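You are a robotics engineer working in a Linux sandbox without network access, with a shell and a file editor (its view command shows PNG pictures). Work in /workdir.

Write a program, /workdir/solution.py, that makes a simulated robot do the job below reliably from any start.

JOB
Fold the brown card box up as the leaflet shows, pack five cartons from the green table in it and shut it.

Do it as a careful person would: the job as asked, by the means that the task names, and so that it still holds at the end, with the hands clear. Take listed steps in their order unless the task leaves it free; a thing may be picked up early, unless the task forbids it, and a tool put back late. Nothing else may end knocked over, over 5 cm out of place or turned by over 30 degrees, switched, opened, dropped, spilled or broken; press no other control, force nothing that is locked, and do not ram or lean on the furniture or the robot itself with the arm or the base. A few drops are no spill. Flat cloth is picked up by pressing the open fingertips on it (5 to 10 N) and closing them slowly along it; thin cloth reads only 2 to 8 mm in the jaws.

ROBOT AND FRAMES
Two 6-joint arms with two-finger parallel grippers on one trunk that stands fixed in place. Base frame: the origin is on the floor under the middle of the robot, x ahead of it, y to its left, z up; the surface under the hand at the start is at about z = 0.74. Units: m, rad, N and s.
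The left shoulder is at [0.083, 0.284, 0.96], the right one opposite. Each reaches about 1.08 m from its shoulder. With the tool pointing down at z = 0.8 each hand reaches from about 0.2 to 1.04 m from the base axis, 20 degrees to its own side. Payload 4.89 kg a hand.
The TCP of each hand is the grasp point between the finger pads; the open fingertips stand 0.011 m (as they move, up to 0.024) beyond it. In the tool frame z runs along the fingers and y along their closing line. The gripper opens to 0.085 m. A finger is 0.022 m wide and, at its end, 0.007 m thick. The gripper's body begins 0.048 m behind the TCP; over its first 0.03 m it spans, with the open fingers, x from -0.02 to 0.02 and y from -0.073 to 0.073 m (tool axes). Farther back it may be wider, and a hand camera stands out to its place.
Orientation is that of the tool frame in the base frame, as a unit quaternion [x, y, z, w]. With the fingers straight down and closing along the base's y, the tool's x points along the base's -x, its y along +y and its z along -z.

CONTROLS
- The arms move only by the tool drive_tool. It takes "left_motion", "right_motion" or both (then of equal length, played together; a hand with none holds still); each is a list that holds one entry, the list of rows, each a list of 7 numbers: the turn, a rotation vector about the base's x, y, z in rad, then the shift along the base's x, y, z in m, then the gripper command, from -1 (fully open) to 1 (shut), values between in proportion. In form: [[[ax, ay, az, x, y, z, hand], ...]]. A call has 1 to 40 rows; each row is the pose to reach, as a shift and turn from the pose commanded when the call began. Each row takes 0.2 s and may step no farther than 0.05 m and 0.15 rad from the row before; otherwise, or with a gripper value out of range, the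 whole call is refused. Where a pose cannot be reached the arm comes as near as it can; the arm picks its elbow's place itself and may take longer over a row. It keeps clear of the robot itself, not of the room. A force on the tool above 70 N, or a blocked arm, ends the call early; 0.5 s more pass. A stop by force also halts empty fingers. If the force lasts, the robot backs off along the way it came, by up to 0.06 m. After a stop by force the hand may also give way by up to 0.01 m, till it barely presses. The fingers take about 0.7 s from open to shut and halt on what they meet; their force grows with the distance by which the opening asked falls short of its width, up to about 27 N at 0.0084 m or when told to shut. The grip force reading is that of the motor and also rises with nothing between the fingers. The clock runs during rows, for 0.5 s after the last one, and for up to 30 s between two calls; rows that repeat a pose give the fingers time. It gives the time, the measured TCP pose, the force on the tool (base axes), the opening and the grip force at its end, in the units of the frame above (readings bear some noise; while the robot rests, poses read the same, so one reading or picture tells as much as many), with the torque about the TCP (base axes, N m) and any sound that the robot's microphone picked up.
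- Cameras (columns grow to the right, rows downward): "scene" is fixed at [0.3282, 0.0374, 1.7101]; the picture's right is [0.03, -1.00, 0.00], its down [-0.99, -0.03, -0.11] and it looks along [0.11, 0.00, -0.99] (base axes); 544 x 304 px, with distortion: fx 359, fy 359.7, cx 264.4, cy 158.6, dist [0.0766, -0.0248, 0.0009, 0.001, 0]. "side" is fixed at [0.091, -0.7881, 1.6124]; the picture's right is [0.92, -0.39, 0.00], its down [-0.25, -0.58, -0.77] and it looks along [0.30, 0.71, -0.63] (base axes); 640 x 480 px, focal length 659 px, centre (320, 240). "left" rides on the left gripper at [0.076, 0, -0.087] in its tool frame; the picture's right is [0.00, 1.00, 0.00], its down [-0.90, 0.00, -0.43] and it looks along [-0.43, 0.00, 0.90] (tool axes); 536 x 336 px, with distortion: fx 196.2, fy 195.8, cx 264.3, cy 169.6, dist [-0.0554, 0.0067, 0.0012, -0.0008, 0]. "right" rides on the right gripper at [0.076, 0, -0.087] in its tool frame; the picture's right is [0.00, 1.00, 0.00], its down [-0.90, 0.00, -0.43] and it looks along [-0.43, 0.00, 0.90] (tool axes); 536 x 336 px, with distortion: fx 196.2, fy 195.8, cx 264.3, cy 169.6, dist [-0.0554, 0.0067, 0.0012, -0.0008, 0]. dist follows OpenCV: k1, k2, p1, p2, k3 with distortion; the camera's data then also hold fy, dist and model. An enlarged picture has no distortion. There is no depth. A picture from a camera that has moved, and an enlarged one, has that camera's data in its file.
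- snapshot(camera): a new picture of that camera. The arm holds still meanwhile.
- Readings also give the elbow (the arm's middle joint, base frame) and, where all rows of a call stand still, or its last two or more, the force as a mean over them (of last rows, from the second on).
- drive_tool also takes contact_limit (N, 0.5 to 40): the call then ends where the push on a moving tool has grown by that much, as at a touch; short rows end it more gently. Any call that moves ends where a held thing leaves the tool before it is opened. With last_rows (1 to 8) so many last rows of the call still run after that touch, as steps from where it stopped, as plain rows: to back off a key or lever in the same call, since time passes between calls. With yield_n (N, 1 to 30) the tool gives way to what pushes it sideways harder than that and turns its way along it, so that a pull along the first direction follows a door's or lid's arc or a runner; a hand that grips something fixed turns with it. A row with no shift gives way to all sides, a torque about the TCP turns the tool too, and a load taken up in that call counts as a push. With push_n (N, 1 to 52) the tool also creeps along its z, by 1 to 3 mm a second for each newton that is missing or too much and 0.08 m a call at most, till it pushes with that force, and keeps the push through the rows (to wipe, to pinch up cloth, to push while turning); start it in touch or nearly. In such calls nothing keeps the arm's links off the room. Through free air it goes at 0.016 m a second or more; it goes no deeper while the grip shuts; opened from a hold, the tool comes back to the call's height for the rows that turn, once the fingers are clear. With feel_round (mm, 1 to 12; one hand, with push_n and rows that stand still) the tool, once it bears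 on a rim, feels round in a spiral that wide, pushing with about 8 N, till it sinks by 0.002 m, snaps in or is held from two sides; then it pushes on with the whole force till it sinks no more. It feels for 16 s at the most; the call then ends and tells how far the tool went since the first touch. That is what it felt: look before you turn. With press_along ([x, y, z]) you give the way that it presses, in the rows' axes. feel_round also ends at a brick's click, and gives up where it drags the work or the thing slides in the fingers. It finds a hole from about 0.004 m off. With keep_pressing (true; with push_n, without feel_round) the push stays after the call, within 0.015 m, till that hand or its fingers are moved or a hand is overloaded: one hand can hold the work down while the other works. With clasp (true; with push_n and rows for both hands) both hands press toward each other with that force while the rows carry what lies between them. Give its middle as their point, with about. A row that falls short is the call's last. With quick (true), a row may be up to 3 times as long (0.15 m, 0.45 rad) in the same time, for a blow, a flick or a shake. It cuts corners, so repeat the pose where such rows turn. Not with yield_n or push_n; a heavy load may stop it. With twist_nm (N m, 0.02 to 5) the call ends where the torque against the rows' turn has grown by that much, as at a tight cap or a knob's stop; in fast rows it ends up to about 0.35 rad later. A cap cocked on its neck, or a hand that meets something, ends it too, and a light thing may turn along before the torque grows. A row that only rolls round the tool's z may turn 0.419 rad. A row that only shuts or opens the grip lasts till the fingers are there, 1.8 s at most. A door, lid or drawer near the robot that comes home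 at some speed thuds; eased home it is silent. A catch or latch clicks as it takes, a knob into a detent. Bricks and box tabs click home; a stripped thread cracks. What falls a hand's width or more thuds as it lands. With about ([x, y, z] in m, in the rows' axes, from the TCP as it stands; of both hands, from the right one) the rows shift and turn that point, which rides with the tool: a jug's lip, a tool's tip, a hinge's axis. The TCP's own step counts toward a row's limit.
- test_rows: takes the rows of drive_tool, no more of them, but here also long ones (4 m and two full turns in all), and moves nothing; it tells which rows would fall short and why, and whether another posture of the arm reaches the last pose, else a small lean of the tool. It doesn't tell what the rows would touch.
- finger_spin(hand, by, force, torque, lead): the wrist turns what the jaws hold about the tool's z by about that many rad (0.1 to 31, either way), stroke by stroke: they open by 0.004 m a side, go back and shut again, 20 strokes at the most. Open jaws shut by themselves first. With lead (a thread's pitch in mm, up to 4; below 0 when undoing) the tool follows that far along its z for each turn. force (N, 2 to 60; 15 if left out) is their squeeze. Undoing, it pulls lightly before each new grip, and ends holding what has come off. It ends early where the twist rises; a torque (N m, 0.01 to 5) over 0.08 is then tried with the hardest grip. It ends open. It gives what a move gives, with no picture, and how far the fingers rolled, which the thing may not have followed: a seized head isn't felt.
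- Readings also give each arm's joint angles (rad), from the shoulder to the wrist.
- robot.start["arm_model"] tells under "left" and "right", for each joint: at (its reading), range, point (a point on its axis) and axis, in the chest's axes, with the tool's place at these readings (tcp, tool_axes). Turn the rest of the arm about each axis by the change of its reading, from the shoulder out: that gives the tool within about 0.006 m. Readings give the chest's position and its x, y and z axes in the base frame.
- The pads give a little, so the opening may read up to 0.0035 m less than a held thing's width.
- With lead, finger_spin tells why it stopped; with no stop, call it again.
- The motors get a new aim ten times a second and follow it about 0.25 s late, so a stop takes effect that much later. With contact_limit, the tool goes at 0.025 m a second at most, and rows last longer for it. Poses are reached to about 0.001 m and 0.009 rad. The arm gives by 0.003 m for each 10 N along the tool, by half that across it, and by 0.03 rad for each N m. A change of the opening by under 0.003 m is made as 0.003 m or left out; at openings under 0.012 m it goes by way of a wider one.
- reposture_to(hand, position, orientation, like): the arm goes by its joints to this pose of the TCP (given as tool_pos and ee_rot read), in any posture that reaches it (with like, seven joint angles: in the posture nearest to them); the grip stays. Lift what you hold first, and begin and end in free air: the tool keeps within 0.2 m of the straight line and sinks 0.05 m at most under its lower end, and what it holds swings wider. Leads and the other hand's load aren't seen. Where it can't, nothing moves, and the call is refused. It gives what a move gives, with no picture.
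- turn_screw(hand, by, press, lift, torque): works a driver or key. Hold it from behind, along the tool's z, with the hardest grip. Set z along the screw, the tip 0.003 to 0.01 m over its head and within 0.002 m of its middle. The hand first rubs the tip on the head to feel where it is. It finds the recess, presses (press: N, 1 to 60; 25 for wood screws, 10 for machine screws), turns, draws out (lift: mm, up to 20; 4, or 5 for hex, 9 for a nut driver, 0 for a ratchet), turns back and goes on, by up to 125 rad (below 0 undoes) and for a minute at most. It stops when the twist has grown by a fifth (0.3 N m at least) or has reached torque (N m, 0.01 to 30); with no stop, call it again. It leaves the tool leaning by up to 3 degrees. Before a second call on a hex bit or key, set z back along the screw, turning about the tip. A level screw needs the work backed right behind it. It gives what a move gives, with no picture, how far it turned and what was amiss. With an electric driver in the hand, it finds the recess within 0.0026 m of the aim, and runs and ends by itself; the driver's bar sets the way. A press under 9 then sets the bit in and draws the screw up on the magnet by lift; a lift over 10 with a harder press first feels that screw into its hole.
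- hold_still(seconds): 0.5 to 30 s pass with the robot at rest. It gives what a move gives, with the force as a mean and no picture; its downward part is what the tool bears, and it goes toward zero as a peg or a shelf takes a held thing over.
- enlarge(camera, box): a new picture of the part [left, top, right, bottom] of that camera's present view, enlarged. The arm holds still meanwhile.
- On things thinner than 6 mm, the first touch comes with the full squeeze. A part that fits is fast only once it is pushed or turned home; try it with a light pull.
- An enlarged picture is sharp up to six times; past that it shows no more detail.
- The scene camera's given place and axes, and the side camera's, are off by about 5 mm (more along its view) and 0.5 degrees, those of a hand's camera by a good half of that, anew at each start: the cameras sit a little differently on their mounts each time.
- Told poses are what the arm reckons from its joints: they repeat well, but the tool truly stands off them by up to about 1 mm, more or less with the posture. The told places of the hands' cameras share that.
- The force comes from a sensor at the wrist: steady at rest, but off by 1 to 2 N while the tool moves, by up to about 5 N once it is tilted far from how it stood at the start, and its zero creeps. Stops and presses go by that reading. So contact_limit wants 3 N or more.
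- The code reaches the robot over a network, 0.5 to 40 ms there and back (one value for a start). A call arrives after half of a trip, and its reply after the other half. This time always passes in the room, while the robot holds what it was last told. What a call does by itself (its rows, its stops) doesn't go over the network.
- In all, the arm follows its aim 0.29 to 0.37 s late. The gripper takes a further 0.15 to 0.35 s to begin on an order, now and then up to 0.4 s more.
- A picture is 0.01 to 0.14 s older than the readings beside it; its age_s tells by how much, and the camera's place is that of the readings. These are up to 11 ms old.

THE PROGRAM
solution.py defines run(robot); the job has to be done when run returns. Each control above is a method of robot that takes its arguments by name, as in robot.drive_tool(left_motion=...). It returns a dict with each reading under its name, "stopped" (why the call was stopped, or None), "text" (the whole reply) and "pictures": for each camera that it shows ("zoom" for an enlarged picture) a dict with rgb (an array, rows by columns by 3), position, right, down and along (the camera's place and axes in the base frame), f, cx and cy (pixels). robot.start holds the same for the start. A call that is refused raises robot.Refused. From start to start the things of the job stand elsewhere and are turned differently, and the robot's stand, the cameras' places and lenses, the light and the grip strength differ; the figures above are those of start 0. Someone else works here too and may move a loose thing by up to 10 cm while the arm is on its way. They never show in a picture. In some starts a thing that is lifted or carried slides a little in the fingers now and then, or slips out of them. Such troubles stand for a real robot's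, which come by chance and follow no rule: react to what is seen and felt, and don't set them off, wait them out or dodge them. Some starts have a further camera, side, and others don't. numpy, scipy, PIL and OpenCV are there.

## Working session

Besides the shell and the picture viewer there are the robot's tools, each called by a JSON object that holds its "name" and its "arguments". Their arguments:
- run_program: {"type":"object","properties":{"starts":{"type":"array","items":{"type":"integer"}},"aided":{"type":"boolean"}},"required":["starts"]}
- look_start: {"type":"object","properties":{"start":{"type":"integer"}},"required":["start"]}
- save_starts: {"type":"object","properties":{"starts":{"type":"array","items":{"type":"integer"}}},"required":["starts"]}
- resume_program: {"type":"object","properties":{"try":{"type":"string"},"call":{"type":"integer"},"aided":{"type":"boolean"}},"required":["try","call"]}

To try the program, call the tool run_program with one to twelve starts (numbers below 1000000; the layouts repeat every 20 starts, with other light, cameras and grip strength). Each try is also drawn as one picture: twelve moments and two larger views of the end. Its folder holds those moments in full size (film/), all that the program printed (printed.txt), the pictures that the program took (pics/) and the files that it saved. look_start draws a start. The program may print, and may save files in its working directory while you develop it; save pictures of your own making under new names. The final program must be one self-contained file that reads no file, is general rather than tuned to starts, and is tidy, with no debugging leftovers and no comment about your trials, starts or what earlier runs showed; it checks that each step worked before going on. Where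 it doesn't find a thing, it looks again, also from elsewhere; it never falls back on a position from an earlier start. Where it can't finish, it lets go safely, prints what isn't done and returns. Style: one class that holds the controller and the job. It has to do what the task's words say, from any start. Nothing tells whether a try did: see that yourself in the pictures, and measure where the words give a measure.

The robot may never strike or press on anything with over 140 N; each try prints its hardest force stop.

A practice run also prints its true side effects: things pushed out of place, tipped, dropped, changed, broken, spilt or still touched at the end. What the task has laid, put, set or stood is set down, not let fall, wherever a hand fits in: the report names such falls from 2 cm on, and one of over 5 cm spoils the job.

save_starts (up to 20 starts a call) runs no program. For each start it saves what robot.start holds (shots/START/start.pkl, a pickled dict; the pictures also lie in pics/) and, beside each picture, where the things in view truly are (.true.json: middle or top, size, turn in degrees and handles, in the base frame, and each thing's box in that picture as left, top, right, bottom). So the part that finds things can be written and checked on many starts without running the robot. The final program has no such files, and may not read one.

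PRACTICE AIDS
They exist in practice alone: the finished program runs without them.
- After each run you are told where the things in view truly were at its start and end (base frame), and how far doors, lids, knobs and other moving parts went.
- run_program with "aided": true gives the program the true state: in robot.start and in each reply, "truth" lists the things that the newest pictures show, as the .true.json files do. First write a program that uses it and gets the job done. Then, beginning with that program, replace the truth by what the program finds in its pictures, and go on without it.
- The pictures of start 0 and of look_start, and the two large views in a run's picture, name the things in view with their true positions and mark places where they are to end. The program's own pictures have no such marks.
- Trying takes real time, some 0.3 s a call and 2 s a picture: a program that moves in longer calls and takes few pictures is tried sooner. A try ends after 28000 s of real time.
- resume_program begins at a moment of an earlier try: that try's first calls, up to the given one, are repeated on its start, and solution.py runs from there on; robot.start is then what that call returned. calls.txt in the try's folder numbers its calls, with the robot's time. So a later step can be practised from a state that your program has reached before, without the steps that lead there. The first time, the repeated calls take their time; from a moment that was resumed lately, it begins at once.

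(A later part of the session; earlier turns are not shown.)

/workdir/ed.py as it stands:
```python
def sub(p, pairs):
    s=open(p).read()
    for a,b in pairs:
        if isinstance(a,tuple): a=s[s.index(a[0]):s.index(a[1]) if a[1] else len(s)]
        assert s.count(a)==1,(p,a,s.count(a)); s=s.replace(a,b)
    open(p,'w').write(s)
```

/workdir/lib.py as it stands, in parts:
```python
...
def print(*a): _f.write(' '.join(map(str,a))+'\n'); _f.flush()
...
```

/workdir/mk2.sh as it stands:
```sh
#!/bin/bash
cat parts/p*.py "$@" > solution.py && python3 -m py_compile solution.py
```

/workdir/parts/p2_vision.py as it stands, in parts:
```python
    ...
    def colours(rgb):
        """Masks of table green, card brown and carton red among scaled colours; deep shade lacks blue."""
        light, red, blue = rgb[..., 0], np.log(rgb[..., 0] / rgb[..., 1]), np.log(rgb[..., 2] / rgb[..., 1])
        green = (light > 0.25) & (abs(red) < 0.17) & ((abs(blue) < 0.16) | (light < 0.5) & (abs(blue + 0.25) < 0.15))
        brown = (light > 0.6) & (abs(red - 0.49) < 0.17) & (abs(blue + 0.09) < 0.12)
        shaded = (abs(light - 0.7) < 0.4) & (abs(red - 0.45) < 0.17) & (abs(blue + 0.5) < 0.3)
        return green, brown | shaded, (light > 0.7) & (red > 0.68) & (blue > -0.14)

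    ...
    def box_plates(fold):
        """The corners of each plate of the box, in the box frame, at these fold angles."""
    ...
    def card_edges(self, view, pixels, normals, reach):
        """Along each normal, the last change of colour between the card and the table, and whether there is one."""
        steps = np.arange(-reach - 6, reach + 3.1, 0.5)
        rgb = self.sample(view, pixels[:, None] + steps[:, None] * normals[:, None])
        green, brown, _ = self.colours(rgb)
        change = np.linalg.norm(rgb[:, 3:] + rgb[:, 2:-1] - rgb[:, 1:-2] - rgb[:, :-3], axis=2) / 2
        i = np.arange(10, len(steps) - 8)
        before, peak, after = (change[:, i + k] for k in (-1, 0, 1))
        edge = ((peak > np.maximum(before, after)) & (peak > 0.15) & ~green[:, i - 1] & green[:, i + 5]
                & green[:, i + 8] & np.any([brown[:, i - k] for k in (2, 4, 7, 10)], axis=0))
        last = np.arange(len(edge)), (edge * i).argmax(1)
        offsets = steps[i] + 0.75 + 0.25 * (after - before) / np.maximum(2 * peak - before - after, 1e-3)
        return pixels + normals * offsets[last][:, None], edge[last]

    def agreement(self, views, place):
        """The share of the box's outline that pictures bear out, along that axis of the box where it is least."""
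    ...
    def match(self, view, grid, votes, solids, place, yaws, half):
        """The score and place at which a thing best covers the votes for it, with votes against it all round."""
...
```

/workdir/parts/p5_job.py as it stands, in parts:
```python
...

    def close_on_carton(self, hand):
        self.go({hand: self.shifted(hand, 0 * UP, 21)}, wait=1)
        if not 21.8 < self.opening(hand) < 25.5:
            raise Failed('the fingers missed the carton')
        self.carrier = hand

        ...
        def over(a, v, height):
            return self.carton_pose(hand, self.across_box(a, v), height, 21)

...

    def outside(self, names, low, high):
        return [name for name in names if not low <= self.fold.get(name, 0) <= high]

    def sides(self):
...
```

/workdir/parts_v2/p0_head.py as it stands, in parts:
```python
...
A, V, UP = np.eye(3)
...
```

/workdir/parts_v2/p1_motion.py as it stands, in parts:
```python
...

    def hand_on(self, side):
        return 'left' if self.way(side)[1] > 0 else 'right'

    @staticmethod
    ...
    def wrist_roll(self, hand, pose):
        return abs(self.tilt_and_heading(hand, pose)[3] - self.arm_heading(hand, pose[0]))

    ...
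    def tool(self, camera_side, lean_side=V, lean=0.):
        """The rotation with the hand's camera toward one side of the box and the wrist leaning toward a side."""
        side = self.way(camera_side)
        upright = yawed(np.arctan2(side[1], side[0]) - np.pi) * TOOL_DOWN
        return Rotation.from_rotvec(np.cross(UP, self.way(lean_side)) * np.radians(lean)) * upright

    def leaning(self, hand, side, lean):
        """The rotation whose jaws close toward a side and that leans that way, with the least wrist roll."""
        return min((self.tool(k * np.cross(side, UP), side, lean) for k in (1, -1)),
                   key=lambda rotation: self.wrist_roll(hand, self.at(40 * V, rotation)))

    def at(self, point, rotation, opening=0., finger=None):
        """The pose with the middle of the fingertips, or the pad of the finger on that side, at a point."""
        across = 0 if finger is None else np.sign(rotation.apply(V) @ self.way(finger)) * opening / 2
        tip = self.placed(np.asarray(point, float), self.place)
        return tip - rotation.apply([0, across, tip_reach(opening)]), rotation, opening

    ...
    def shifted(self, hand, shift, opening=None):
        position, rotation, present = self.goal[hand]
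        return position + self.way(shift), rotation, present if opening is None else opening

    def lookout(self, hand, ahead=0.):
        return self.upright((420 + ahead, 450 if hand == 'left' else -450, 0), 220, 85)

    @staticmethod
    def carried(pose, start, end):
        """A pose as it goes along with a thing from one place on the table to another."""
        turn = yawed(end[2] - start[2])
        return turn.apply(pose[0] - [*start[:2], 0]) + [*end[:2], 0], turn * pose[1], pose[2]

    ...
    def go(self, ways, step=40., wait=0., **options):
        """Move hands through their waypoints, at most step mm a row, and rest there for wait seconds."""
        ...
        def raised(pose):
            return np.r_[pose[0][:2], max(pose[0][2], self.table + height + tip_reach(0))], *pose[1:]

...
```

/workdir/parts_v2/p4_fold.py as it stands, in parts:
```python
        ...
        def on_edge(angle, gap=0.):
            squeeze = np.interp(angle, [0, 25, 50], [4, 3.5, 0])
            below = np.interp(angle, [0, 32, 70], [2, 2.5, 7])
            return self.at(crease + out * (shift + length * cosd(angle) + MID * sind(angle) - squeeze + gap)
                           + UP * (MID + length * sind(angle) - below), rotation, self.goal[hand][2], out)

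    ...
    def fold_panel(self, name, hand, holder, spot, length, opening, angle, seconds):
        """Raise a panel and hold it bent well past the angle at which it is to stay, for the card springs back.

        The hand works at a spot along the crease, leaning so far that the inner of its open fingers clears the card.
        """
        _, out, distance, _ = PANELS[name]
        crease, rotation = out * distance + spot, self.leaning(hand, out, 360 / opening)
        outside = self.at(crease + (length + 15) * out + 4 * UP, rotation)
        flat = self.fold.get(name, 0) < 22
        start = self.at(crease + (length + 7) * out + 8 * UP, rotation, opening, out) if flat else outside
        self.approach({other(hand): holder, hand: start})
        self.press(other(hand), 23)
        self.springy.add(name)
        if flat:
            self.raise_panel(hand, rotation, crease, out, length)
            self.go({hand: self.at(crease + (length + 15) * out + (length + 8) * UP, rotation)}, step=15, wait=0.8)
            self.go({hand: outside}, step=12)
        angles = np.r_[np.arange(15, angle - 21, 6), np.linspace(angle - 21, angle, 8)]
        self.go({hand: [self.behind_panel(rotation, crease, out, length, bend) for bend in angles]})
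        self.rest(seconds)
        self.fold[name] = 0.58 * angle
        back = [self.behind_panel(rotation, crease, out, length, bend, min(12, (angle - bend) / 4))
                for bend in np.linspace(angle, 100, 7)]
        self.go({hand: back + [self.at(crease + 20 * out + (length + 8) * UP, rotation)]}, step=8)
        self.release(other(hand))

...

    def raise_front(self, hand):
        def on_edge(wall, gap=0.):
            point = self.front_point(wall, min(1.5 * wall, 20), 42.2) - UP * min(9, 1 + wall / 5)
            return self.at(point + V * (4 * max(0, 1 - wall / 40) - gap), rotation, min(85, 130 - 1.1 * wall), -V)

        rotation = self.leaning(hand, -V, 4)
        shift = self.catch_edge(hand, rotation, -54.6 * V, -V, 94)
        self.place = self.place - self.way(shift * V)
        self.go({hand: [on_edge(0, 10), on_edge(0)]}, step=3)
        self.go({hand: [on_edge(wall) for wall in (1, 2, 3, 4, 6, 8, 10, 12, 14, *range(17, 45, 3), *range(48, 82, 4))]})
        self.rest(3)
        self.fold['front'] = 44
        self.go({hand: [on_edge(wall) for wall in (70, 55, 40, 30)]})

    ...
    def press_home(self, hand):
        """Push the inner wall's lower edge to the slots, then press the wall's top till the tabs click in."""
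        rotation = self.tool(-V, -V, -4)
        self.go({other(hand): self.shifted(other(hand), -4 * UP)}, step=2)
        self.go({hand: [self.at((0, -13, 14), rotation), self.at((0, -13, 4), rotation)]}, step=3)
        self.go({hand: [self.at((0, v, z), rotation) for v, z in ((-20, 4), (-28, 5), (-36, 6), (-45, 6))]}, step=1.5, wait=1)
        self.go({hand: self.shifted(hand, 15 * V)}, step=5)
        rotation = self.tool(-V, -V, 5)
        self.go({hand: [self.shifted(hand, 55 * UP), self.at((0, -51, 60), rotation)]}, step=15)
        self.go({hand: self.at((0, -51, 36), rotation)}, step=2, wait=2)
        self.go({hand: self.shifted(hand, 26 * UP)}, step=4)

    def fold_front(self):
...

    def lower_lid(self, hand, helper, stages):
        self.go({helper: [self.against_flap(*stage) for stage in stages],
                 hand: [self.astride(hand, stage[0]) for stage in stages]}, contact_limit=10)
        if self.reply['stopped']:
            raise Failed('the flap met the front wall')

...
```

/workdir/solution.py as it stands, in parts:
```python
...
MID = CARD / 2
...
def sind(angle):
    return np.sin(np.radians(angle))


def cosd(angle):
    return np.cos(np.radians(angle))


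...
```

{"name": "resume_program", "arguments": {"try": "055_start34", "call": 303, "aided": true}}

```text
start 34: the program ran to its end; ended at 1105 s after 159 calls; force stops 0; side effects: carton was let fall 3 cm into its place; picture: runs/058_start34/film.png
truly, at the start (base frame, m): brown card box middle [0.545, -0.071, 0.741], turned -86.0 degrees; carton middle [0.485, 0.217, 0.751], turned -31.0 degrees; brown card box inside top [0.546, -0.071, 0.743], turned -86.0 degrees; carton middle [0.656, 0.24, 0.751], turned -30.0 degrees; carton middle [0.602, -0.372, 0.751], turned -33.0 degrees; carton middle [0.624, -0.258, 0.751], turned 27.0 degrees; carton middle [0.653, 0.136, 0.751], turned -16.0 degrees; brown card box right back ear middle [0.629, -0.185, 0.741], turned to 0.0 degrees (shut 90.0, open 0.0); brown card box right side middle [0.552, -0.19, 0.741], turned to 0.0 degrees (shut 90.0, open 0.0); brown card box right lid wing middle [0.703, -0.169, 0.741], turned to 0.0 degrees (shut 90.0, open 0.0); brown card box right front ear middle [0.473, -0.195, 0.741], turned to -0.0 degrees (shut 90.0, open 0.0); brown card box left back ear middle [0.613, 0.052, 0.741], turned to 0.0 degrees (shut 90.0, open 0.0); brown card box left lid wing middle [0.689, 0.046, 0.741], turned to 0.0 degrees (shut 90.0, open 0.0); brown card box back wall middle [0.622, -0.066, 0.741], turned to -0.0 degrees (shut 90.0, open 0.0); brown card box lid middle [0.694, -0.062, 0.741], turned to -0.0 degrees (shut 90.0, open 0.0); brown card box left side middle [0.537, 0.047, 0.741], turned to 0.0 degrees (shut 90.0, open 0.0)
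truly, at the end (base frame, m): brown card box middle [0.533, -0.043, 0.741], turned 0.0 degrees; carton middle [0.49, -0.037, 0.754], turned 90.0 degrees; brown card box inside top [0.533, -0.041, 0.743], turned 0.0 degrees; carton middle [0.52, -0.036, 0.754], turned -97.0 degrees; carton middle [0.557, -0.039, 0.754], turned -90.0 degrees; carton middle [0.467, -0.038, 0.754], turned -90.0 degrees; carton middle [0.507, -0.029, 0.779], turned 88.0 degrees; brown card box right lid wing middle [0.624, 0.071, 0.82], turned to 95.8 degrees (shut 90.0, open 0.0); brown card box lid flap middle [0.534, 0.11, 0.858], turned to 66.3 degrees (shut 90.0, open 0.0); brown card box lid middle [0.533, 0.08, 0.807], turned to -0.1 degrees (shut 90.0, open 0.0); brown card box right back ear middle [0.604, 0.009, 0.764], turned to 87.6 degrees (shut 90.0, open 0.0); brown card box back wall middle [0.533, 0.028, 0.757], turned to 43.9 degrees (shut 90.0, open 0.0); brown card box right side middle [0.629, -0.043, 0.764], turned to 90.1 degrees (shut 90.0, open 0.0); brown card box left lid wing middle [0.443, 0.072, 0.82], turned to 96.4 degrees (shut 90.0, open 0.0); brown card box wall top middle [0.533, -0.094, 0.787], turned to 87.3 degrees (shut 90.0, open 0.0); brown card box inner wall middle [0.533, -0.09, 0.765], turned to 91.7 degrees (shut 90.0, open 0.0)
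truly, parts that move: brown card box right back ear turns from 90 (shut) to 0 (open) degrees: 0 at the start, 0 to 87.6 on the way, 87.6 at the end; brown card box right side turns from 90 (shut) to 0 (open) degrees: 0 at the start, 0 to 90.1 on the way, 90.1 at the end; brown card box right lid wing turns from 90 (shut) to 0 (open) degrees: 0 at the start, 0 to 95.8 on the way, 95.8 at the end; brown card box right front ear turns from 90 (shut) to 0 (open) degrees: -0 at the start, -0 to -0 on the way, -0 at the end; brown card box left back ear turns from 90 (shut) to 0 (open) degrees: 0 at the start, 0 to 87.6 on the way, 87.6 at the end; brown card box left lid wing turns from 90 (shut) to 0 (open) degrees: 0 at the start, 0 to 96.4 on the way, 96.4 at the end; brown card box back wall turns from 90 (shut) to 0 (open) degrees: -0 at the start, -0 to 44 on the way, 43.9 at the end; brown card box lid turns from 90 (shut) to 0 (open) degrees: -0 at the start, -0.1 to -0 on the way, -0.1 at the end
```

```bash
cd /workdir && grep -E "^!!|dropped|true cartons|fish_out|set_down|^==" runs/058*/log.txt | sed 's/ box \[.*//; s/STOP stopped in row.*/STOP/' | cut -c1-125 | head -36
```

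```text
== pack at call 303
   dropped [-25 5 14 -90 0] [7 0 14 -85 90] [-72 338 11 0 0] [-63 4 14 -89 0]
!! FAILED injected drop (-8, 4)
   true cartons [-25 5 14 -90 0] [7 0 14 -85 90] [-72 338 11 0 0] [-63 4 14 -89 0] [70 -329 11 -33 0]
#354 t=911 fish_out:1118 |r [8 1 22] e[0.6 0.2 9.5] F[0 -0 0] w26.1 STOP
#359 t=925 set_down:1054<lay_down |r [-4 -254 20] e[-0.2 -0.5 9.8] F[-0 -0 -0] w22.8 STOP
   dropped [-39 5 14 -88 0] [0 7 14 89 90] [-72 338 11 0 0] [-63 4 14 -89 0] [-19 11 34 -90 46]
!! FAILED injected drop (-10, 8)
   true cartons [-39 6 14 -88 0] [0 7 14 89 90] [-72 338 11 0 0] [-63 5 14 -89 0] [-19 11 34 -90 46]
!! FAILED no more cartons are to be seen
   true cartons [-43 6 14 -90 0] [-13 7 14 83 90] [24 4 14 -90 0] [-66 4 14 -90 0] [-26 14 39 88 32]
!! FAILED no more cartons are to be seen
   true cartons [-43 6 14 -90 0] [-13 7 14 83 90] [24 4 14 -90 0] [-66 4 14 -90 0] [-26 14 39 88 32]
!! FAILED no more cartons are to be seen
   true cartons [-43 6 14 -90 0] [-13 7 14 83 90] [24 4 14 -90 0] [-66 4 14 -90 0] [-26 14 39 88 32]
!! FAILED no more cartons are to be seen
   true cartons [-43 6 14 -90 0] [-13 7 14 83 90] [24 4 14 -90 0] [-66 4 14 -90 0] [-26 14 39 88 32]
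!! FAILED no more cartons are to be seen
```

```bash
cd /workdir; ./mk2.sh; wc -l solution.py; awk 'length>120 {print FILENAME":"FNR": "$0}' parts/p*.py; python3 -m pyflakes solution.py 2>&1 | head; python3 - <<'EOF'
import re,ast
s=open('solution.py').read(); t=ast.parse(s)
names=[n.name for n in ast.walk(t) if isinstance(n,ast.FunctionDef)]+[x.id for n in t.body if isinstance(n,ast.Assign) for x in ast.walk(n.targets[0]) if isinstance(x,ast.Name)]
print('unused:',[n for n in names if len(re.findall(r'\b'+n+r'\b',s))<2 and n!='__init__'])
c=[n for n in t.body if isinstance(n,ast.ClassDef)][-1]
print('no doc:',[n.name for n in c.body if isinstance(n,ast.FunctionDef) and not ast.get_docstring(n)])
print(re.findall(r'.*\n\n\n+ .*',s)[:3], re.findall(r'[^\n]\n    # ---',s))
EOF
```

```text
1338 solution.py
parts/p1_motion.py:173:         self.go({hand: [raised(self.goal[hand]), raised(pose)] for hand, pose in poses.items()}, wait=0.4 + 0.4 * jaws_move)
parts/p2_vision.py:191:             score, place = self.match(view, grid, np.float32(brown) - green, self.box_plates(self.fold), place, yaws, 280)
parts/p3_look.py:44:         if self.agreement(views, place) < 0.55 or np.linalg.norm((place - self.place)[:2]) > 25 or abs(place[2] - self.place[2]) > 0.06:
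parts/p4_fold.py:154:         self.go({hand: [on_edge(wall) for wall in (1, 2, 3, 4, 6, 8, 10, 12, 14, *range(17, 45, 3), *range(48, 82, 4))]})
parts/p4_fold.py:178:         self.go({hand: [self.at((0, v, z), rotation) for v, z in ((-20, 4), (-28, 5), (-36, 6), (-45, 6))]}, step=1.5, wait=1)
parts/p4_fold.py:188:         start = self.at((0, -155.6, 8), self.leaning(hand, -V, 4), 85, -V) if flat else self.at((0, -90, 120), self.tool(-V, -V, 15))
parts/p4_fold.py:252:         return np.array([96.5 * k, 54.5 - 54.5 * cosd(tilt) + 23 * sind(tilt), MID + 54.5 * sind(tilt) + 23 * cosd(tilt)])
parts/p5_job.py:124:         route = [over(end, min(v, 240), 40), over(end, 4, 66)] if v > 60 else [over(slot[0], -130, 66)] if v < -170 else []
parts/p5_job.py:154:         self.work_place = np.array([min(max(500, self.front_edge + 180), back - 215), -40 * side, (1 - side) * np.pi / 2])
parts/p5_job.py:173:             return max(self.wrist_roll(hand, self.carried(self.at(96.5 * k * A, rotation), self.place, place)) for place in path)
parts/p5_job.py:176:         hand, k, rotation = min([(self.hand_on(k * A), k, self.tool(j * V)) for k in (1, -1) for j in (1, -1)], key=roll)
python3.13: No module named pyflakes
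unused: []
no doc: ['__init__', 'measured', 'opening', 'tip_height', 'hand_on', 'wrist_roll', 'shifted', 'lookout', 'rest', 'release', 'project', 'level_grid', 'distance_from', 'fold_side', 'on_inner_wall', 'raise_front', 'fold_front', 'lower_lid', 'press_lid', 'close_on_carton', 'pack', 'outside', 'sides', 'ears', 'front', 'back', 'shut', 'run']
[] []
```

```bash
cd /workdir && cat > /tmp/e.py <<'EOF'
import ed
ed.sub('parts/p1_motion.py', [
("""        self.go({hand: [raised(self.goal[hand]), raised(pose)] for hand, pose in poses.items()}, wait=0.4 + 0.4 * jaws_move)
""", """        self.go({hand: [raised(self.goal[hand]), raised(pose)] for hand, pose in poses.items()},
                wait=0.8 if jaws_move else 0.4)
"""),
("    def hand_on(self, side):\n", '    def hand_on(self, side):\n        """The hand that works on this side of the box."""\n'),
("    def lookout(self, hand, ahead=0.):\n", '    def lookout(self, hand, ahead=0.):\n        """The pose in which a hand is out of the way and its camera sees its half of the table."""\n'),
])
ed.sub('parts/p2_vision.py', [
("""        green, brown, _ = self.colours(rgb)
        place, span =""", """        green, brown, _ = self.colours(rgb)
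        votes = np.float32(brown) - green
        place, span ="""),
("self.match(view, grid, np.float32(brown) - green, self.box_plates(self.fold), place, yaws, 280)", "self.match(view, grid, votes, self.box_plates(self.fold), place, yaws, 280)"),
])
ed.sub('parts/p3_look.py', [
("""        if self.agreement(views, place) < 0.55 or np.linalg.norm((place - self.place)[:2]) > 25 or abs(place[2] - self.place[2]) > 0.06:
""", """        change = place - self.place
        if self.agreement(views, place) < 0.55 or np.linalg.norm(change[:2]) > 25 or abs(change[2]) > 0.06:
"""),
])
ed.sub('parts/p4_fold.py', [
("""        self.go({hand: [on_edge(wall) for wall in (1, 2, 3, 4, 6, 8, 10, 12, 14, *range(17, 45, 3), *range(48, 82, 4))]})
""", """        self.go({hand: [on_edge(wall) for wall in (1, 2, 3, *range(4, 15, 2), *range(17, 45, 3), *range(48, 82, 4))]})
"""),
("""        self.go({hand: [self.at((0, v, z), rotation) for v, z in ((-20, 4), (-28, 5), (-36, 6), (-45, 6))]}, step=1.5, wait=1)
""", """        self.go({hand: [self.at((0, v, z), rotation) for v, z in ((-20, 4), (-28, 5), (-36, 6), (-45, 6))]},
                step=1.5, wait=1)
"""),
("""        start = self.at((0, -155.6, 8), self.leaning(hand, -V, 4), 85, -V) if flat else self.at((0, -90, 120), self.tool(-V, -V, 15))
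""", """        if flat:
            start = self.at((0, -155.6, 8), self.leaning(hand, -V, 4), 85, -V)
        else:
            start = self.at((0, -90, 120), self.tool(-V, -V, 15))
"""),
("""        return np.array([96.5 * k, 54.5 - 54.5 * cosd(tilt) + 23 * sind(tilt), MID + 54.5 * sind(tilt) + 23 * cosd(tilt)])
""", """        return np.array([96.5 * k, 54.5 - 54.5 * cosd(tilt) + 23 * sind(tilt),
                         MID + 54.5 * sind(tilt) + 23 * cosd(tilt)])
"""),
("    def raise_front(self, hand):\n", '    def raise_front(self, hand):\n        """Lift the flat front panels by their far edge and crease the front wall at the floor."""\n'),
("    def lower_lid(self, hand, helper, stages):\n", '    def lower_lid(self, hand, helper, stages):\n        """Lower the lid through stages of (ajar, flap angle, helper\'s place on the flap)."""\n'),
])
ed.sub('parts/p5_job.py', [
("""        route = [over(end, min(v, 240), 40), over(end, 4, 66)] if v > 60 else [over(slot[0], -130, 66)] if v < -170 else []
""", """        if v > 60:
            route = [over(end, min(v, 240), 40), over(end, 4, 66)]
        else:
            route = [over(slot[0], -130, 66)] if v < -170 else []
"""),
("""        self.work_place = np.array([min(max(500, self.front_edge + 180), back - 215), -40 * side, (1 - side) * np.pi / 2])
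""", """        ahead = min(max(500, self.front_edge + 180), back - 215)
        self.work_place = np.array([ahead, -40 * side, (1 - side) * np.pi / 2])
"""),
("""            return max(self.wrist_roll(hand, self.carried(self.at(96.5 * k * A, rotation), self.place, place)) for place in path)
""", """            pose = self.at(96.5 * k * A, rotation)
            return max(self.wrist_roll(hand, self.carried(pose, self.place, place)) for place in path)
"""),
("""        hand, k, rotation = min([(self.hand_on(k * A), k, self.tool(j * V)) for k in (1, -1) for j in (1, -1)], key=roll)
""", """        grips = [(self.hand_on(k * A), k, self.tool(j * V)) for k in (1, -1) for j in (1, -1)]
        hand, k, rotation = min(grips, key=roll)
"""),
("    def outside(self, names, low, high):\n", '    def outside(self, names, low, high):\n        """Those of the panels whose angles lie outside a range."""\n'),
("    def close_on_carton(self, hand):\n", '    def close_on_carton(self, hand):\n        """Grip only as hard as holds the light carton."""\n'),
])
EOF
PYTHONPATH=. python3 /tmp/e.py && ./mk2.sh && awk 'length>120 {print FNR": "$0}' solution.py; for d in runs/05[0456]*; do echo -n "${d: -2}:"; grep -o "TXT.*" $d/log.txt | grep -o -i "click" | wc -l | tr '\n' ' '; done; echo; grep -h "TXT" runs/055_start34/log.txt | cut -c1-330 | head -5
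```

```text
21:2 22:2 24:2 25:2 29:2 30:2 31:2 32:2 34:2 37:2 38:2 39:2 40:2 53:2 65:2 67:2 68:2 76:2 
#188 t=488 press_home:850 |l F[0 -5 41] |r [-0 -50 48] e[-0.6 1.4 11.7] F[-8 1 31] w0.0 TXT heard: click, click
```

```bash
cd /workdir && cat > /tmp/e.py <<'EOF'
import ed
ed.sub('parts/p4_fold.py', [
("""        self.go({hand: [self.shifted(hand, 55 * UP), self.at((0, -51, 60), rotation)]}, step=15)
        self.go({hand: self.at((0, -51, 36), rotation)}, step=2, wait=2)
        self.go({hand: self.shifted(hand, 26 * UP)}, step=4)
""", """        self.go({hand: self.shifted(hand, 55 * UP)}, step=15)
        for a in (0, -53, 53):
            self.go({hand: self.at((a, -51, 60), rotation)}, step=15)
            self.go({hand: self.at((a, -51, 36), rotation)}, step=2, wait=2)
            self.go({hand: self.shifted(hand, 26 * UP)}, step=4)
            if self.heard.count('click') >= 2:
                break
"""),
("then press the wall's top till the tabs click in.", "then press the wall's top till both tabs click in."),
])
EOF
PYTHONPATH=. python3 /tmp/e.py && cat > x8.py <<'EOF'

class OneClick(Dev):
    def drive(s, rows, **kw):
        super().drive(rows, **kw)
        if s.robot.start['right_tool_pos'][0] != s.robot.start['right_tool_pos'][1] and s.work_place is not None and s.work_place[1] > 0: s.heard = s.heard.replace('click, click', 'click')
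def run(robot): OneClick(robot).run()
EOF
./mk2.sh dev.py x8.py
```

```text
(no output)
```

{"name": "run_program", "arguments": {"starts": [83,75], "aided": true}}

```text
start 83: the program ran to its end; ended at 986 s after 377 calls; force stops 0; side effects: none; picture: runs/059_start83/film.png
truly, at the start (base frame, m): brown card box middle [0.561, -0.043, 0.741], turned 123.0 degrees; carton middle [0.771, -0.183, 0.751], turned -30.0 degrees; brown card box inside top [0.56, -0.044, 0.743], turned 123.0 degrees; carton middle [0.527, 0.287, 0.751], turned -32.0 degrees; carton middle [0.726, -0.244, 0.751], turned 1.0 degrees; carton middle [0.731, 0.142, 0.751], turned 10.0 degrees; carton middle [0.733, 0.291, 0.751], turned -20.0 degrees; brown card box right front ear middle [0.563, 0.1, 0.741], turned to -0.0 degrees (shut 90.0, open 0.0); brown card box left back ear middle [0.562, -0.185, 0.741], turned to 0.0 degrees (shut 90.0, open 0.0); brown card box left lid wing middle [0.493, -0.217, 0.741], turned to 0.0 degrees (shut 90.0, open 0.0); brown card box left side middle [0.626, -0.143, 0.741], turned to 0.0 degrees (shut 90.0, open 0.0); brown card box right side middle [0.496, 0.057, 0.741], turned to 0.0 degrees (shut 90.0, open 0.0); brown card box left front ear middle [0.693, -0.099, 0.741], turned to -0.0 degrees (shut 90.0, open 0.0); brown card box back wall middle [0.496, -0.085, 0.741], turned to -0.0 degrees (shut 90.0, open 0.0); brown card box lid middle [0.436, -0.125, 0.741], turned to -0.0 degrees (shut 90.0, open 0.0); brown card box inner wall middle [0.669, 0.027, 0.741], turned to 0.0 degrees (shut 90.0, open 0.0)
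truly, at the end (base frame, m): brown card box middle [0.532, 0.037, 0.741], turned -179.0 degrees; carton middle [0.573, 0.031, 0.754], turned -91.0 degrees; brown card box inside top [0.532, 0.036, 0.743], turned -179.0 degrees; carton middle [0.598, 0.034, 0.754], turned 92.0 degrees; carton middle [0.546, 0.033, 0.754], turned 93.0 degrees; carton middle [0.508, 0.032, 0.754], turned -89.0 degrees; carton middle [0.469, 0.033, 0.754], turned -89.0 degrees; brown card box right front ear middle [0.463, 0.087, 0.764], turned to 89.6 degrees (shut 90.0, open 0.0); brown card box wall top middle [0.531, 0.089, 0.787], turned to 86.8 degrees (shut 90.0, open 0.0); brown card box front wall middle [0.531, 0.092, 0.764], turned to 89.3 degrees (shut 90.0, open 0.0); brown card box inner wall middle [0.531, 0.085, 0.765], turned to 92.3 degrees (shut 90.0, open 0.0); brown card box lid flap middle [0.531, 0.08, 0.766], turned to 85.8 degrees (shut 90.0, open 0.0)
truly, parts that move: brown card box right front ear turns from 90 (shut) to 0 (open) degrees: -0 at the start, -33.5 to 134.6 on the way, 89.6 at the end; brown card box left back ear turns from 90 (shut) to 0 (open) degrees: 0 at the start, -35.4 to 149.7 on the way, 89.4 at the end; brown card box left lid wing turns from 90 (shut) to 0 (open) degrees: 0 at the start, 0 to 161.4 on the way, 94.9 at the end; brown card box left side turns from 90 (shut) to 0 (open) degrees: 0 at the start, 0 to 148.3 on the way, 90.5 at the end; brown card box right side turns from 90 (shut) to 0 (open) degrees: 0 at the start, 0 to 147.8 on the way, 90.5 at the end; brown card box left front ear turns from 90 (shut) to 0 (open) degrees: -0 at the start, -35.4 to 133.6 on the way, 89.6 at the end; brown card box back wall turns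 from 90 (shut) to 0 (open) degrees: -0 at the start, -0.3 to 90.6 on the way, 87.3 at the end; brown card box lid turns from 90 (shut) to 0 (open) degrees: -0 at the start, -0.1 to 93.7 on the way, 93.7 at the end
The box is folded, packed and shut.

start 75: the program ran to its end; ended at 1060 s after 407 calls; force stops 0; side effects: none; picture: runs/059_start75/film.png
truly, at the start (base frame, m): brown card box middle [0.347, -0.018, 0.741], turned -103.0 degrees; carton middle [0.562, -0.184, 0.751], turned 26.0 degrees; brown card box inside top [0.348, -0.018, 0.743], turned -103.0 degrees; carton middle [0.336, 0.182, 0.751], turned 3.0 degrees; carton middle [0.43, -0.313, 0.751], turned -38.0 degrees; carton middle [0.624, 0.223, 0.751], turned -19.0 degrees; carton middle [0.495, 0.156, 0.751], turned 13.0 degrees; box leaflet middle [0.768, -0.129, 0.873], turned -94.0 degrees; brown card box left back ear middle [0.447, 0.081, 0.741], turned to 0.0 degrees (shut 90.0, open 0.0); brown card box left lid wing middle [0.518, 0.054, 0.741], turned to 0.0 degrees (shut 90.0, open 0.0); brown card box right lid wing middle [0.471, -0.157, 0.741], turned to 0.0 degrees (shut 90.0, open 0.0); brown card box left side middle [0.373, 0.098, 0.741], turned to 0.0 degrees (shut 90.0, open 0.0); brown card box lid flap middle [0.558, -0.065, 0.741], turned to -0.0 degrees (shut 90.0, open 0.0); brown card box right back ear middle [0.395, -0.151, 0.741], turned to 0.0 degrees (shut 90.0, open 0.0); brown card box lid middle [0.492, -0.051, 0.741], turned to -0.0 degrees (shut 90.0, open 0.0); brown card box left front ear middle [0.295, 0.116, 0.741], turned to -0.0 degrees (shut 90.0, open 0.0)
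truly, at the end (base frame, m): brown card box middle [0.457, 0.043, 0.741], turned -180.0 degrees; carton middle [0.52, 0.037, 0.754], turned -89.0 degrees; brown card box inside top [0.457, 0.041, 0.743], turned -180.0 degrees; carton middle [0.395, 0.037, 0.754], turned -90.0 degrees; carton middle [0.473, 0.04, 0.754], turned 89.0 degrees; carton middle [0.496, 0.036, 0.754], turned -91.0 degrees; carton middle [0.436, 0.039, 0.754], turned 92.0 degrees; brown card box wall top middle [0.456, 0.094, 0.786], turned to 91.1 degrees (shut 90.0, open 0.0); brown card box front wall middle [0.456, 0.097, 0.764], turned to 89.3 degrees (shut 90.0, open 0.0); brown card box right front ear middle [0.388, 0.093, 0.764], turned to 89.6 degrees (shut 90.0, open 0.0); brown card box inner wall middle [0.456, 0.09, 0.764], turned to 88.0 degrees (shut 90.0, open 0.0); brown card box lid flap middle [0.456, 0.086, 0.766], turned to 85.6 degrees (shut 90.0, open 0.0); brown card box left front ear middle [0.524, 0.095, 0.764], turned to 89.6 degrees (shut 90.0, open 0.0)
truly, parts that move: brown card box left back ear turns from 90 (shut) to 0 (open) degrees: 0 at the start, -46.5 to 150.7 on the way, 89.4 at the end; brown card box left lid wing turns from 90 (shut) to 0 (open) degrees: 0 at the start, 0 to 161.9 on the way, 95.4 at the end; brown card box right lid wing turns from 90 (shut) to 0 (open) degrees: 0 at the start, 0 to 162.8 on the way, 95.9 at the end; brown card box left side turns from 90 (shut) to 0 (open) degrees: 0 at the start, 0 to 151 on the way, 90.1 at the end; brown card box lid flap turns from 90 (shut) to 0 (open) degrees: -0 at the start, -10.9 to 115.7 on the way, 85.6 at the end; brown card box right back ear turns from 90 (shut) to 0 (open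) degrees: 0 at the start, -45.3 to 150.6 on the way, 89.4 at the end; brown card box lid turns from 90 (shut) to 0 (open) degrees: -0 at the start, -0.1 to 94 on the way, 94 at the end; brown card box left front ear turns from 90 (shut) to 0 (open) degrees: -0 at the start, -46.5 to 134.4 on the way, 89.6 at the end
The box is folded, packed and shut.
```

```bash
cd /workdir && ./sm.py 059; grep -h -E "press_home" runs/059*/log.txt | cut -c1-130 | awk '/F\[[^]]*[0-9][0-9]\] w/ || /TXT/'; grep -h "fit v3[34]" runs/059*/log.txt | cut -c1-150
```

```text
059_start75 FAILS [] 
  share 0.82@pack56 0.88@arrange26 0.89@arrange13 | err 1.3@shut70 1.2@calibrate10 1.1@lid_panels38 | carton 0.79 
  meas 90/90 80/87/77/87 91 45 45 98/99/68 43 92 92 | F go=47
059_start83 FAILS [] 
  share 0.84@arrange22 0.87@pack53 0.92@arrange13 | err 2.0@lid_panels36 1.5@ears25 1.4@pack50 | carton 0.79 
  meas 90/89 78/87/78/87 90 45 45 99/98/67 43 92 92 | F go=46
   fit v33 ['r', 'l'] share 0.96 moved 0.4 err [0.2 -0.2] -0.02 tilt 0 lbe=89 lfe=79 ls=83 rbe=89 rfe=79 (0.2s)
   fit v34 ['l'] share 0.97 moved 0.8 err [-0.2 0.3] -0.07 tilt 0 fw=89 iw=92 lbe=89 lfe=90 ls=90 rbe=89 wt=87 (0.1s)
   fit v33 ['l', 'r'] share 0.98 moved 0.5 err [0.2 -0.3] 0.23 tilt 0 fw=89 iw=92 lbe=88 lfe=90 ls=91 rbe=88 rfe=90 wt=87 (0.2s)
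   fit v34 ['l'] share 0.96 moved 1.7 err [-0.8 -0.1] 0.29 tilt 0 bw=44 iw=92 lbe=88 lfe=90 ls=91 wt=87 (0.1s)
```

```bash
cd /workdir && ./mk2.sh && cp -r parts parts_v3 && cp solution.py final_v3.py; grep -n -i -E "truth|pickle|open\(|log\(|start[0-9]|trial|debug" solution.py | grep -v "np.log" | head; tail -22 solution.py
```

```text
            raise Failed('the lid does not stay shut')

    def run(self):
        steps = [('find the box and calibrate the cameras', self.calibrate), ('make room', self.arrange),
                 ('fold the side walls up', self.sides), ('bring the box between the arms', self.arrange),
                 ('fold the ears in', self.ears), ('lock the front wall', self.front),
                 ('raise the back wall', self.back), ('fold the wings and the flap', self.lid_panels),
                 ('pack five cartons', self.pack), ('shut the lid', self.shut)]
        try:
            while steps:
                self.attempt(steps[0][1])
                steps.pop(0)
            print('The box is folded, packed and shut.')
        except Failed as failure:
            print(f'Stopped: {failure}. Not done:', '; '.join(name for name, _ in steps))
        with contextlib.suppress(Failed):
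            self.let_go()
            self.hover({hand: self.lookout(hand) for hand in HANDS})


def run(robot):
    BoxPacker(robot).run()
```

{"name": "run_program", "arguments": {"starts": [1200,2301,3402,4504,5606,6707,7809,8910,9013,10116,11217,12319]}}

```text
start 1200: the program ran to its end; ended at 1050 s after 401 calls; force stops 0; side effects: none; picture: runs/060_start1200/film.png
truly, at the start (base frame, m): brown card box middle [0.433, 0.081, 0.741], turned 132.0 degrees; carton middle [0.502, 0.296, 0.751], turned 4.0 degrees; brown card box inside top [0.432, 0.08, 0.743], turned 132.0 degrees; carton middle [0.443, -0.227, 0.751], turned 14.0 degrees; carton middle [0.562, -0.178, 0.751], turned 23.0 degrees; carton middle [0.353, 0.32, 0.751], turned -34.0 degrees; carton middle [0.514, 0.358, 0.751], turned -4.0 degrees; brown card box left back ear middle [0.456, -0.059, 0.741], turned to 0.0 degrees (shut 90.0, open 0.0); brown card box left side middle [0.513, -0.008, 0.741], turned to 0.0 degrees (shut 90.0, open 0.0); brown card box left lid wing middle [0.393, -0.101, 0.741], turned to 0.0 degrees (shut 90.0, open 0.0); brown card box left front ear middle [0.572, 0.046, 0.741], turned to -0.0 degrees (shut 90.0, open 0.0); brown card box back wall middle [0.376, 0.029, 0.741], turned to -0.0 degrees (shut 90.0, open 0.0); box leaflet middle [0.74, 0.12, 0.873], turned -75.0 degrees; brown card box lid middle [0.322, -0.019, 0.741], turned to -0.0 degrees (shut 90.0, open 0.0); brown card box front wall middle [0.491, 0.133, 0.741], turned to -0.0 degrees (shut 90.0, open 0.0); brown card box wall top middle [0.51, 0.15, 0.741], turned to -0.0 degrees (shut 90.0, open 0.0)
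truly, at the end (base frame, m): brown card box middle [0.403, 0.043, 0.741], turned -179.0 degrees; carton middle [0.379, 0.037, 0.754], turned -88.0 degrees; brown card box inside top [0.403, 0.041, 0.743], turned -179.0 degrees; carton middle [0.441, 0.038, 0.754], turned 93.0 degrees; carton middle [0.465, 0.04, 0.754], turned 92.0 degrees; carton middle [0.34, 0.036, 0.754], turned -88.0 degrees; carton middle [0.417, 0.039, 0.754], turned -86.0 degrees; brown card box wall top middle [0.401, 0.094, 0.787], turned to 90.0 degrees (shut 90.0, open 0.0); brown card box front wall middle [0.401, 0.098, 0.764], turned to 89.3 degrees (shut 90.0, open 0.0); brown card box left front ear middle [0.469, 0.096, 0.764], turned to 89.6 degrees (shut 90.0, open 0.0); brown card box inner wall middle [0.401, 0.091, 0.764], turned to 89.1 degrees (shut 90.0, open 0.0); brown card box lid flap middle [0.402, 0.086, 0.766], turned to 85.5 degrees (shut 90.0, open 0.0); brown card box right front ear middle [0.333, 0.093, 0.764], turned to 89.6 degrees (shut 90.0, open 0.0)
truly, parts that move: brown card box left back ear turns from 90 (shut) to 0 (open) degrees: 0 at the start, -40.3 to 150.2 on the way, 89.4 at the end; brown card box left side turns from 90 (shut) to 0 (open) degrees: 0 at the start, 0 to 149.5 on the way, 90 at the end; brown card box left lid wing turns from 90 (shut) to 0 (open) degrees: 0 at the start, 0 to 162.6 on the way, 95.8 at the end; brown card box left front ear turns from 90 (shut) to 0 (open) degrees: -0 at the start, -40.4 to 134 on the way, 89.6 at the end; brown card box back wall turns from 90 (shut) to 0 (open) degrees: -0 at the start, -0 to 90.6 on the way, 87.3 at the end; brown card box lid turns from 90 (shut) to 0 (open) degrees: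 -0 at the start, -0 to 94.1 on the way, 94.1 at the end; brown card box front wall turns from 90 (shut) to 0 (open) degrees: -0 at the start, -0.1 to 90.6 on the way, 89.3 at the end; brown card box wall top turns from 90 (shut) to 0 (open) degrees: -0 at the start, -0 to 98.6 on the way, 90 at the end
The box is folded, packed and shut.

start 2301: the program ran to its end; ended at 1032 s after 391 calls; force stops 0; side effects: none; picture: runs/060_start2301/film.png
truly, at the start (base frame, m): brown card box middle [0.461, 0.121, 0.741], turned -147.0 degrees; carton middle [0.588, -0.204, 0.751], turned -24.0 degrees; brown card box inside top [0.462, 0.119, 0.743], turned -147.0 degrees; carton middle [0.652, -0.13, 0.751], turned 9.0 degrees; carton middle [0.642, 0.296, 0.751], turned 22.0 degrees; carton middle [0.42, 0.339, 0.751], turned -2.0 degrees; carton middle [0.475, 0.427, 0.751], turned 33.0 degrees; brown card box lid flap middle [0.58, -0.061, 0.741], turned to 0.0 degrees (shut 90.0, open 0.0); brown card box lid middle [0.543, -0.004, 0.741], turned to -0.0 degrees (shut 90.0, open 0.0); brown card box right lid wing middle [0.454, -0.065, 0.741], turned to 0.0 degrees (shut 90.0, open 0.0); brown card box back wall middle [0.504, 0.056, 0.741], turned to -0.0 degrees (shut 90.0, open 0.0); brown card box left lid wing middle [0.635, 0.053, 0.741], turned to 0.0 degrees (shut 90.0, open 0.0); brown card box right back ear middle [0.404, -0.008, 0.741], turned to 0.0 degrees (shut 90.0, open 0.0); brown card box left back ear middle [0.603, 0.122, 0.741], turned to 0.0 degrees (shut 90.0, open 0.0); brown card box right side middle [0.362, 0.056, 0.741], turned to 0.0 degrees (shut 90.0, open 0.0); box leaflet middle [0.824, 0.126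, 0.873], turned -94.0 degrees
truly, at the end (base frame, m): brown card box middle [0.496, 0.039, 0.741], turned -178.0 degrees; carton middle [0.434, 0.032, 0.754], turned -88.0 degrees; brown card box inside top [0.496, 0.037, 0.743], turned -178.0 degrees; carton middle [0.536, 0.036, 0.754], turned 93.0 degrees; carton middle [0.561, 0.038, 0.754], turned 91.0 degrees; carton middle [0.51, 0.036, 0.754], turned -83.0 degrees; carton middle [0.475, 0.034, 0.754], turned -86.0 degrees; brown card box wall top middle [0.494, 0.09, 0.787], turned to 86.9 degrees (shut 90.0, open 0.0); brown card box front wall middle [0.494, 0.093, 0.764], turned to 89.3 degrees (shut 90.0, open 0.0); brown card box inner wall middle [0.494, 0.086, 0.765], turned to 92.2 degrees (shut 90.0, open 0.0); brown card box lid flap middle [0.495, 0.082, 0.766], turned to 85.6 degrees (shut 90.0, open 0.0); brown card box left front ear middle [0.562, 0.092, 0.764], turned to 89.6 degrees (shut 90.0, open 0.0)
truly, parts that move: brown card box lid flap turns from 90 (shut) to 0 (open) degrees: 0 at the start, -11.2 to 114.1 on the way, 85.6 at the end; brown card box lid turns from 90 (shut) to 0 (open) degrees: -0 at the start, -0 to 93.9 on the way, 93.9 at the end; brown card box right lid wing turns from 90 (shut) to 0 (open) degrees: 0 at the start, 0 to 161.8 on the way, 94.9 at the end; brown card box back wall turns from 90 (shut) to 0 (open) degrees: -0 at the start, -0 to 90.6 on the way, 87.3 at the end; brown card box left lid wing turns from 90 (shut) to 0 (open) degrees: 0 at the start, 0 to 161.8 on the way, 94.8 at the end; brown card box right back ear turns from 90 (shut) to 0 (open) degrees: 0 at the start, -46.6 to 151 on the way, 89.4 at the end; brown card box left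 back ear turns from 90 (shut) to 0 (open) degrees: 0 at the start, -37.8 to 150.2 on the way, 89.4 at the end; brown card box right side turns from 90 (shut) to 0 (open) degrees: 0 at the start, 0 to 151.1 on the way, 90.1 at the end
The box is folded, packed and shut.

start 3402: the program ran to its end; ended at 1111 s after 437 calls; force stops 0; side effects: none; picture: runs/060_start3402/film.png
truly, at the start (base frame, m): brown card box middle [0.58, 0.091, 0.741], turned 101.0 degrees; carton middle [0.584, 0.361, 0.751], turned -22.0 degrees; brown card box inside top [0.579, 0.091, 0.743], turned 101.0 degrees; carton middle [0.645, 0.285, 0.751], turned -10.0 degrees; carton middle [0.461, 0.254, 0.751], turned 3.0 degrees; carton middle [0.53, -0.158, 0.751], turned 41.0 degrees; carton middle [0.516, -0.242, 0.751], turned 20.0 degrees; brown card box right front ear middle [0.636, 0.223, 0.741], turned to -0.0 degrees (shut 90.0, open 0.0); brown card box right side middle [0.558, 0.208, 0.741], turned to 0.0 degrees (shut 90.0, open 0.0); brown card box left side middle [0.603, -0.026, 0.741], turned to 0.0 degrees (shut 90.0, open 0.0); brown card box left back ear middle [0.527, -0.04, 0.741], turned to 0.0 degrees (shut 90.0, open 0.0); brown card box right back ear middle [0.483, 0.194, 0.741], turned to 0.0 degrees (shut 90.0, open 0.0); brown card box left front ear middle [0.681, -0.01, 0.741], turned to -0.0 degrees (shut 90.0, open 0.0); brown card box inner wall middle [0.707, 0.116, 0.741], turned to -0.0 degrees (shut 90.0, open 0.0); brown card box wall top middle [0.682, 0.111, 0.741], turned to -0.0 degrees (shut 90.0, open 0.0); brown card box left lid wing middle [0.452, -0.043, 0.741], turned to 0.0 degrees (shut 90.0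, open 0.0)
truly, at the end (base frame, m): brown card box middle [0.493, 0.042, 0.741], turned -180.0 degrees; carton middle [0.507, 0.037, 0.754], turned -88.0 degrees; brown card box inside top [0.493, 0.04, 0.743], turned -180.0 degrees; carton middle [0.471, 0.035, 0.754], turned -89.0 degrees; carton middle [0.558, 0.038, 0.754], turned 88.0 degrees; carton middle [0.53, 0.037, 0.754], turned 92.0 degrees; carton middle [0.43, 0.036, 0.754], turned -91.0 degrees; brown card box wall top middle [0.493, 0.094, 0.787], turned to 87.7 degrees (shut 90.0, open 0.0); brown card box right front ear middle [0.425, 0.094, 0.764], turned to 89.6 degrees (shut 90.0, open 0.0); brown card box front wall middle [0.493, 0.097, 0.764], turned to 89.3 degrees (shut 90.0, open 0.0); brown card box inner wall middle [0.493, 0.09, 0.765], turned to 91.4 degrees (shut 90.0, open 0.0); brown card box lid flap middle [0.493, 0.085, 0.766], turned to 85.5 degrees (shut 90.0, open 0.0); brown card box left front ear middle [0.56, 0.094, 0.764], turned to 89.6 degrees (shut 90.0, open 0.0)
truly, parts that move: brown card box right front ear turns from 90 (shut) to 0 (open) degrees: -0 at the start, -31.7 to 134.7 on the way, 89.6 at the end; brown card box right side turns from 90 (shut) to 0 (open) degrees: 0 at the start, 0 to 147.5 on the way, 90.1 at the end; brown card box left side turns from 90 (shut) to 0 (open) degrees: 0 at the start, 0 to 148.1 on the way, 90.1 at the end; brown card box left back ear turns from 90 (shut) to 0 (open) degrees: 0 at the start, -34.5 to 148.3 on the way, 89.4 at the end; brown card box right back ear turns from 90 (shut) to 0 (open) degrees: 0 at the start, -31.6 to 150.4 on the way, 89.4 at the end; brown card box left front ear turns from 90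 (shut) to 0 (open) degrees: -0 at the start, -34.6 to 133.2 on the way, 89.6 at the end; brown card box inner wall turns from 90 (shut) to 0 (open) degrees: -0 at the start, -0 to 108.1 on the way, 91.4 at the end; brown card box wall top turns from 90 (shut) to 0 (open) degrees: -0 at the start, -0 to 98.7 on the way, 87.7 at the end
The box is folded, packed and shut.

start 4504: the program ran to its end; ended at 1003 s after 392 calls; force stops 0; side effects: none; picture: runs/060_start4504/film.png
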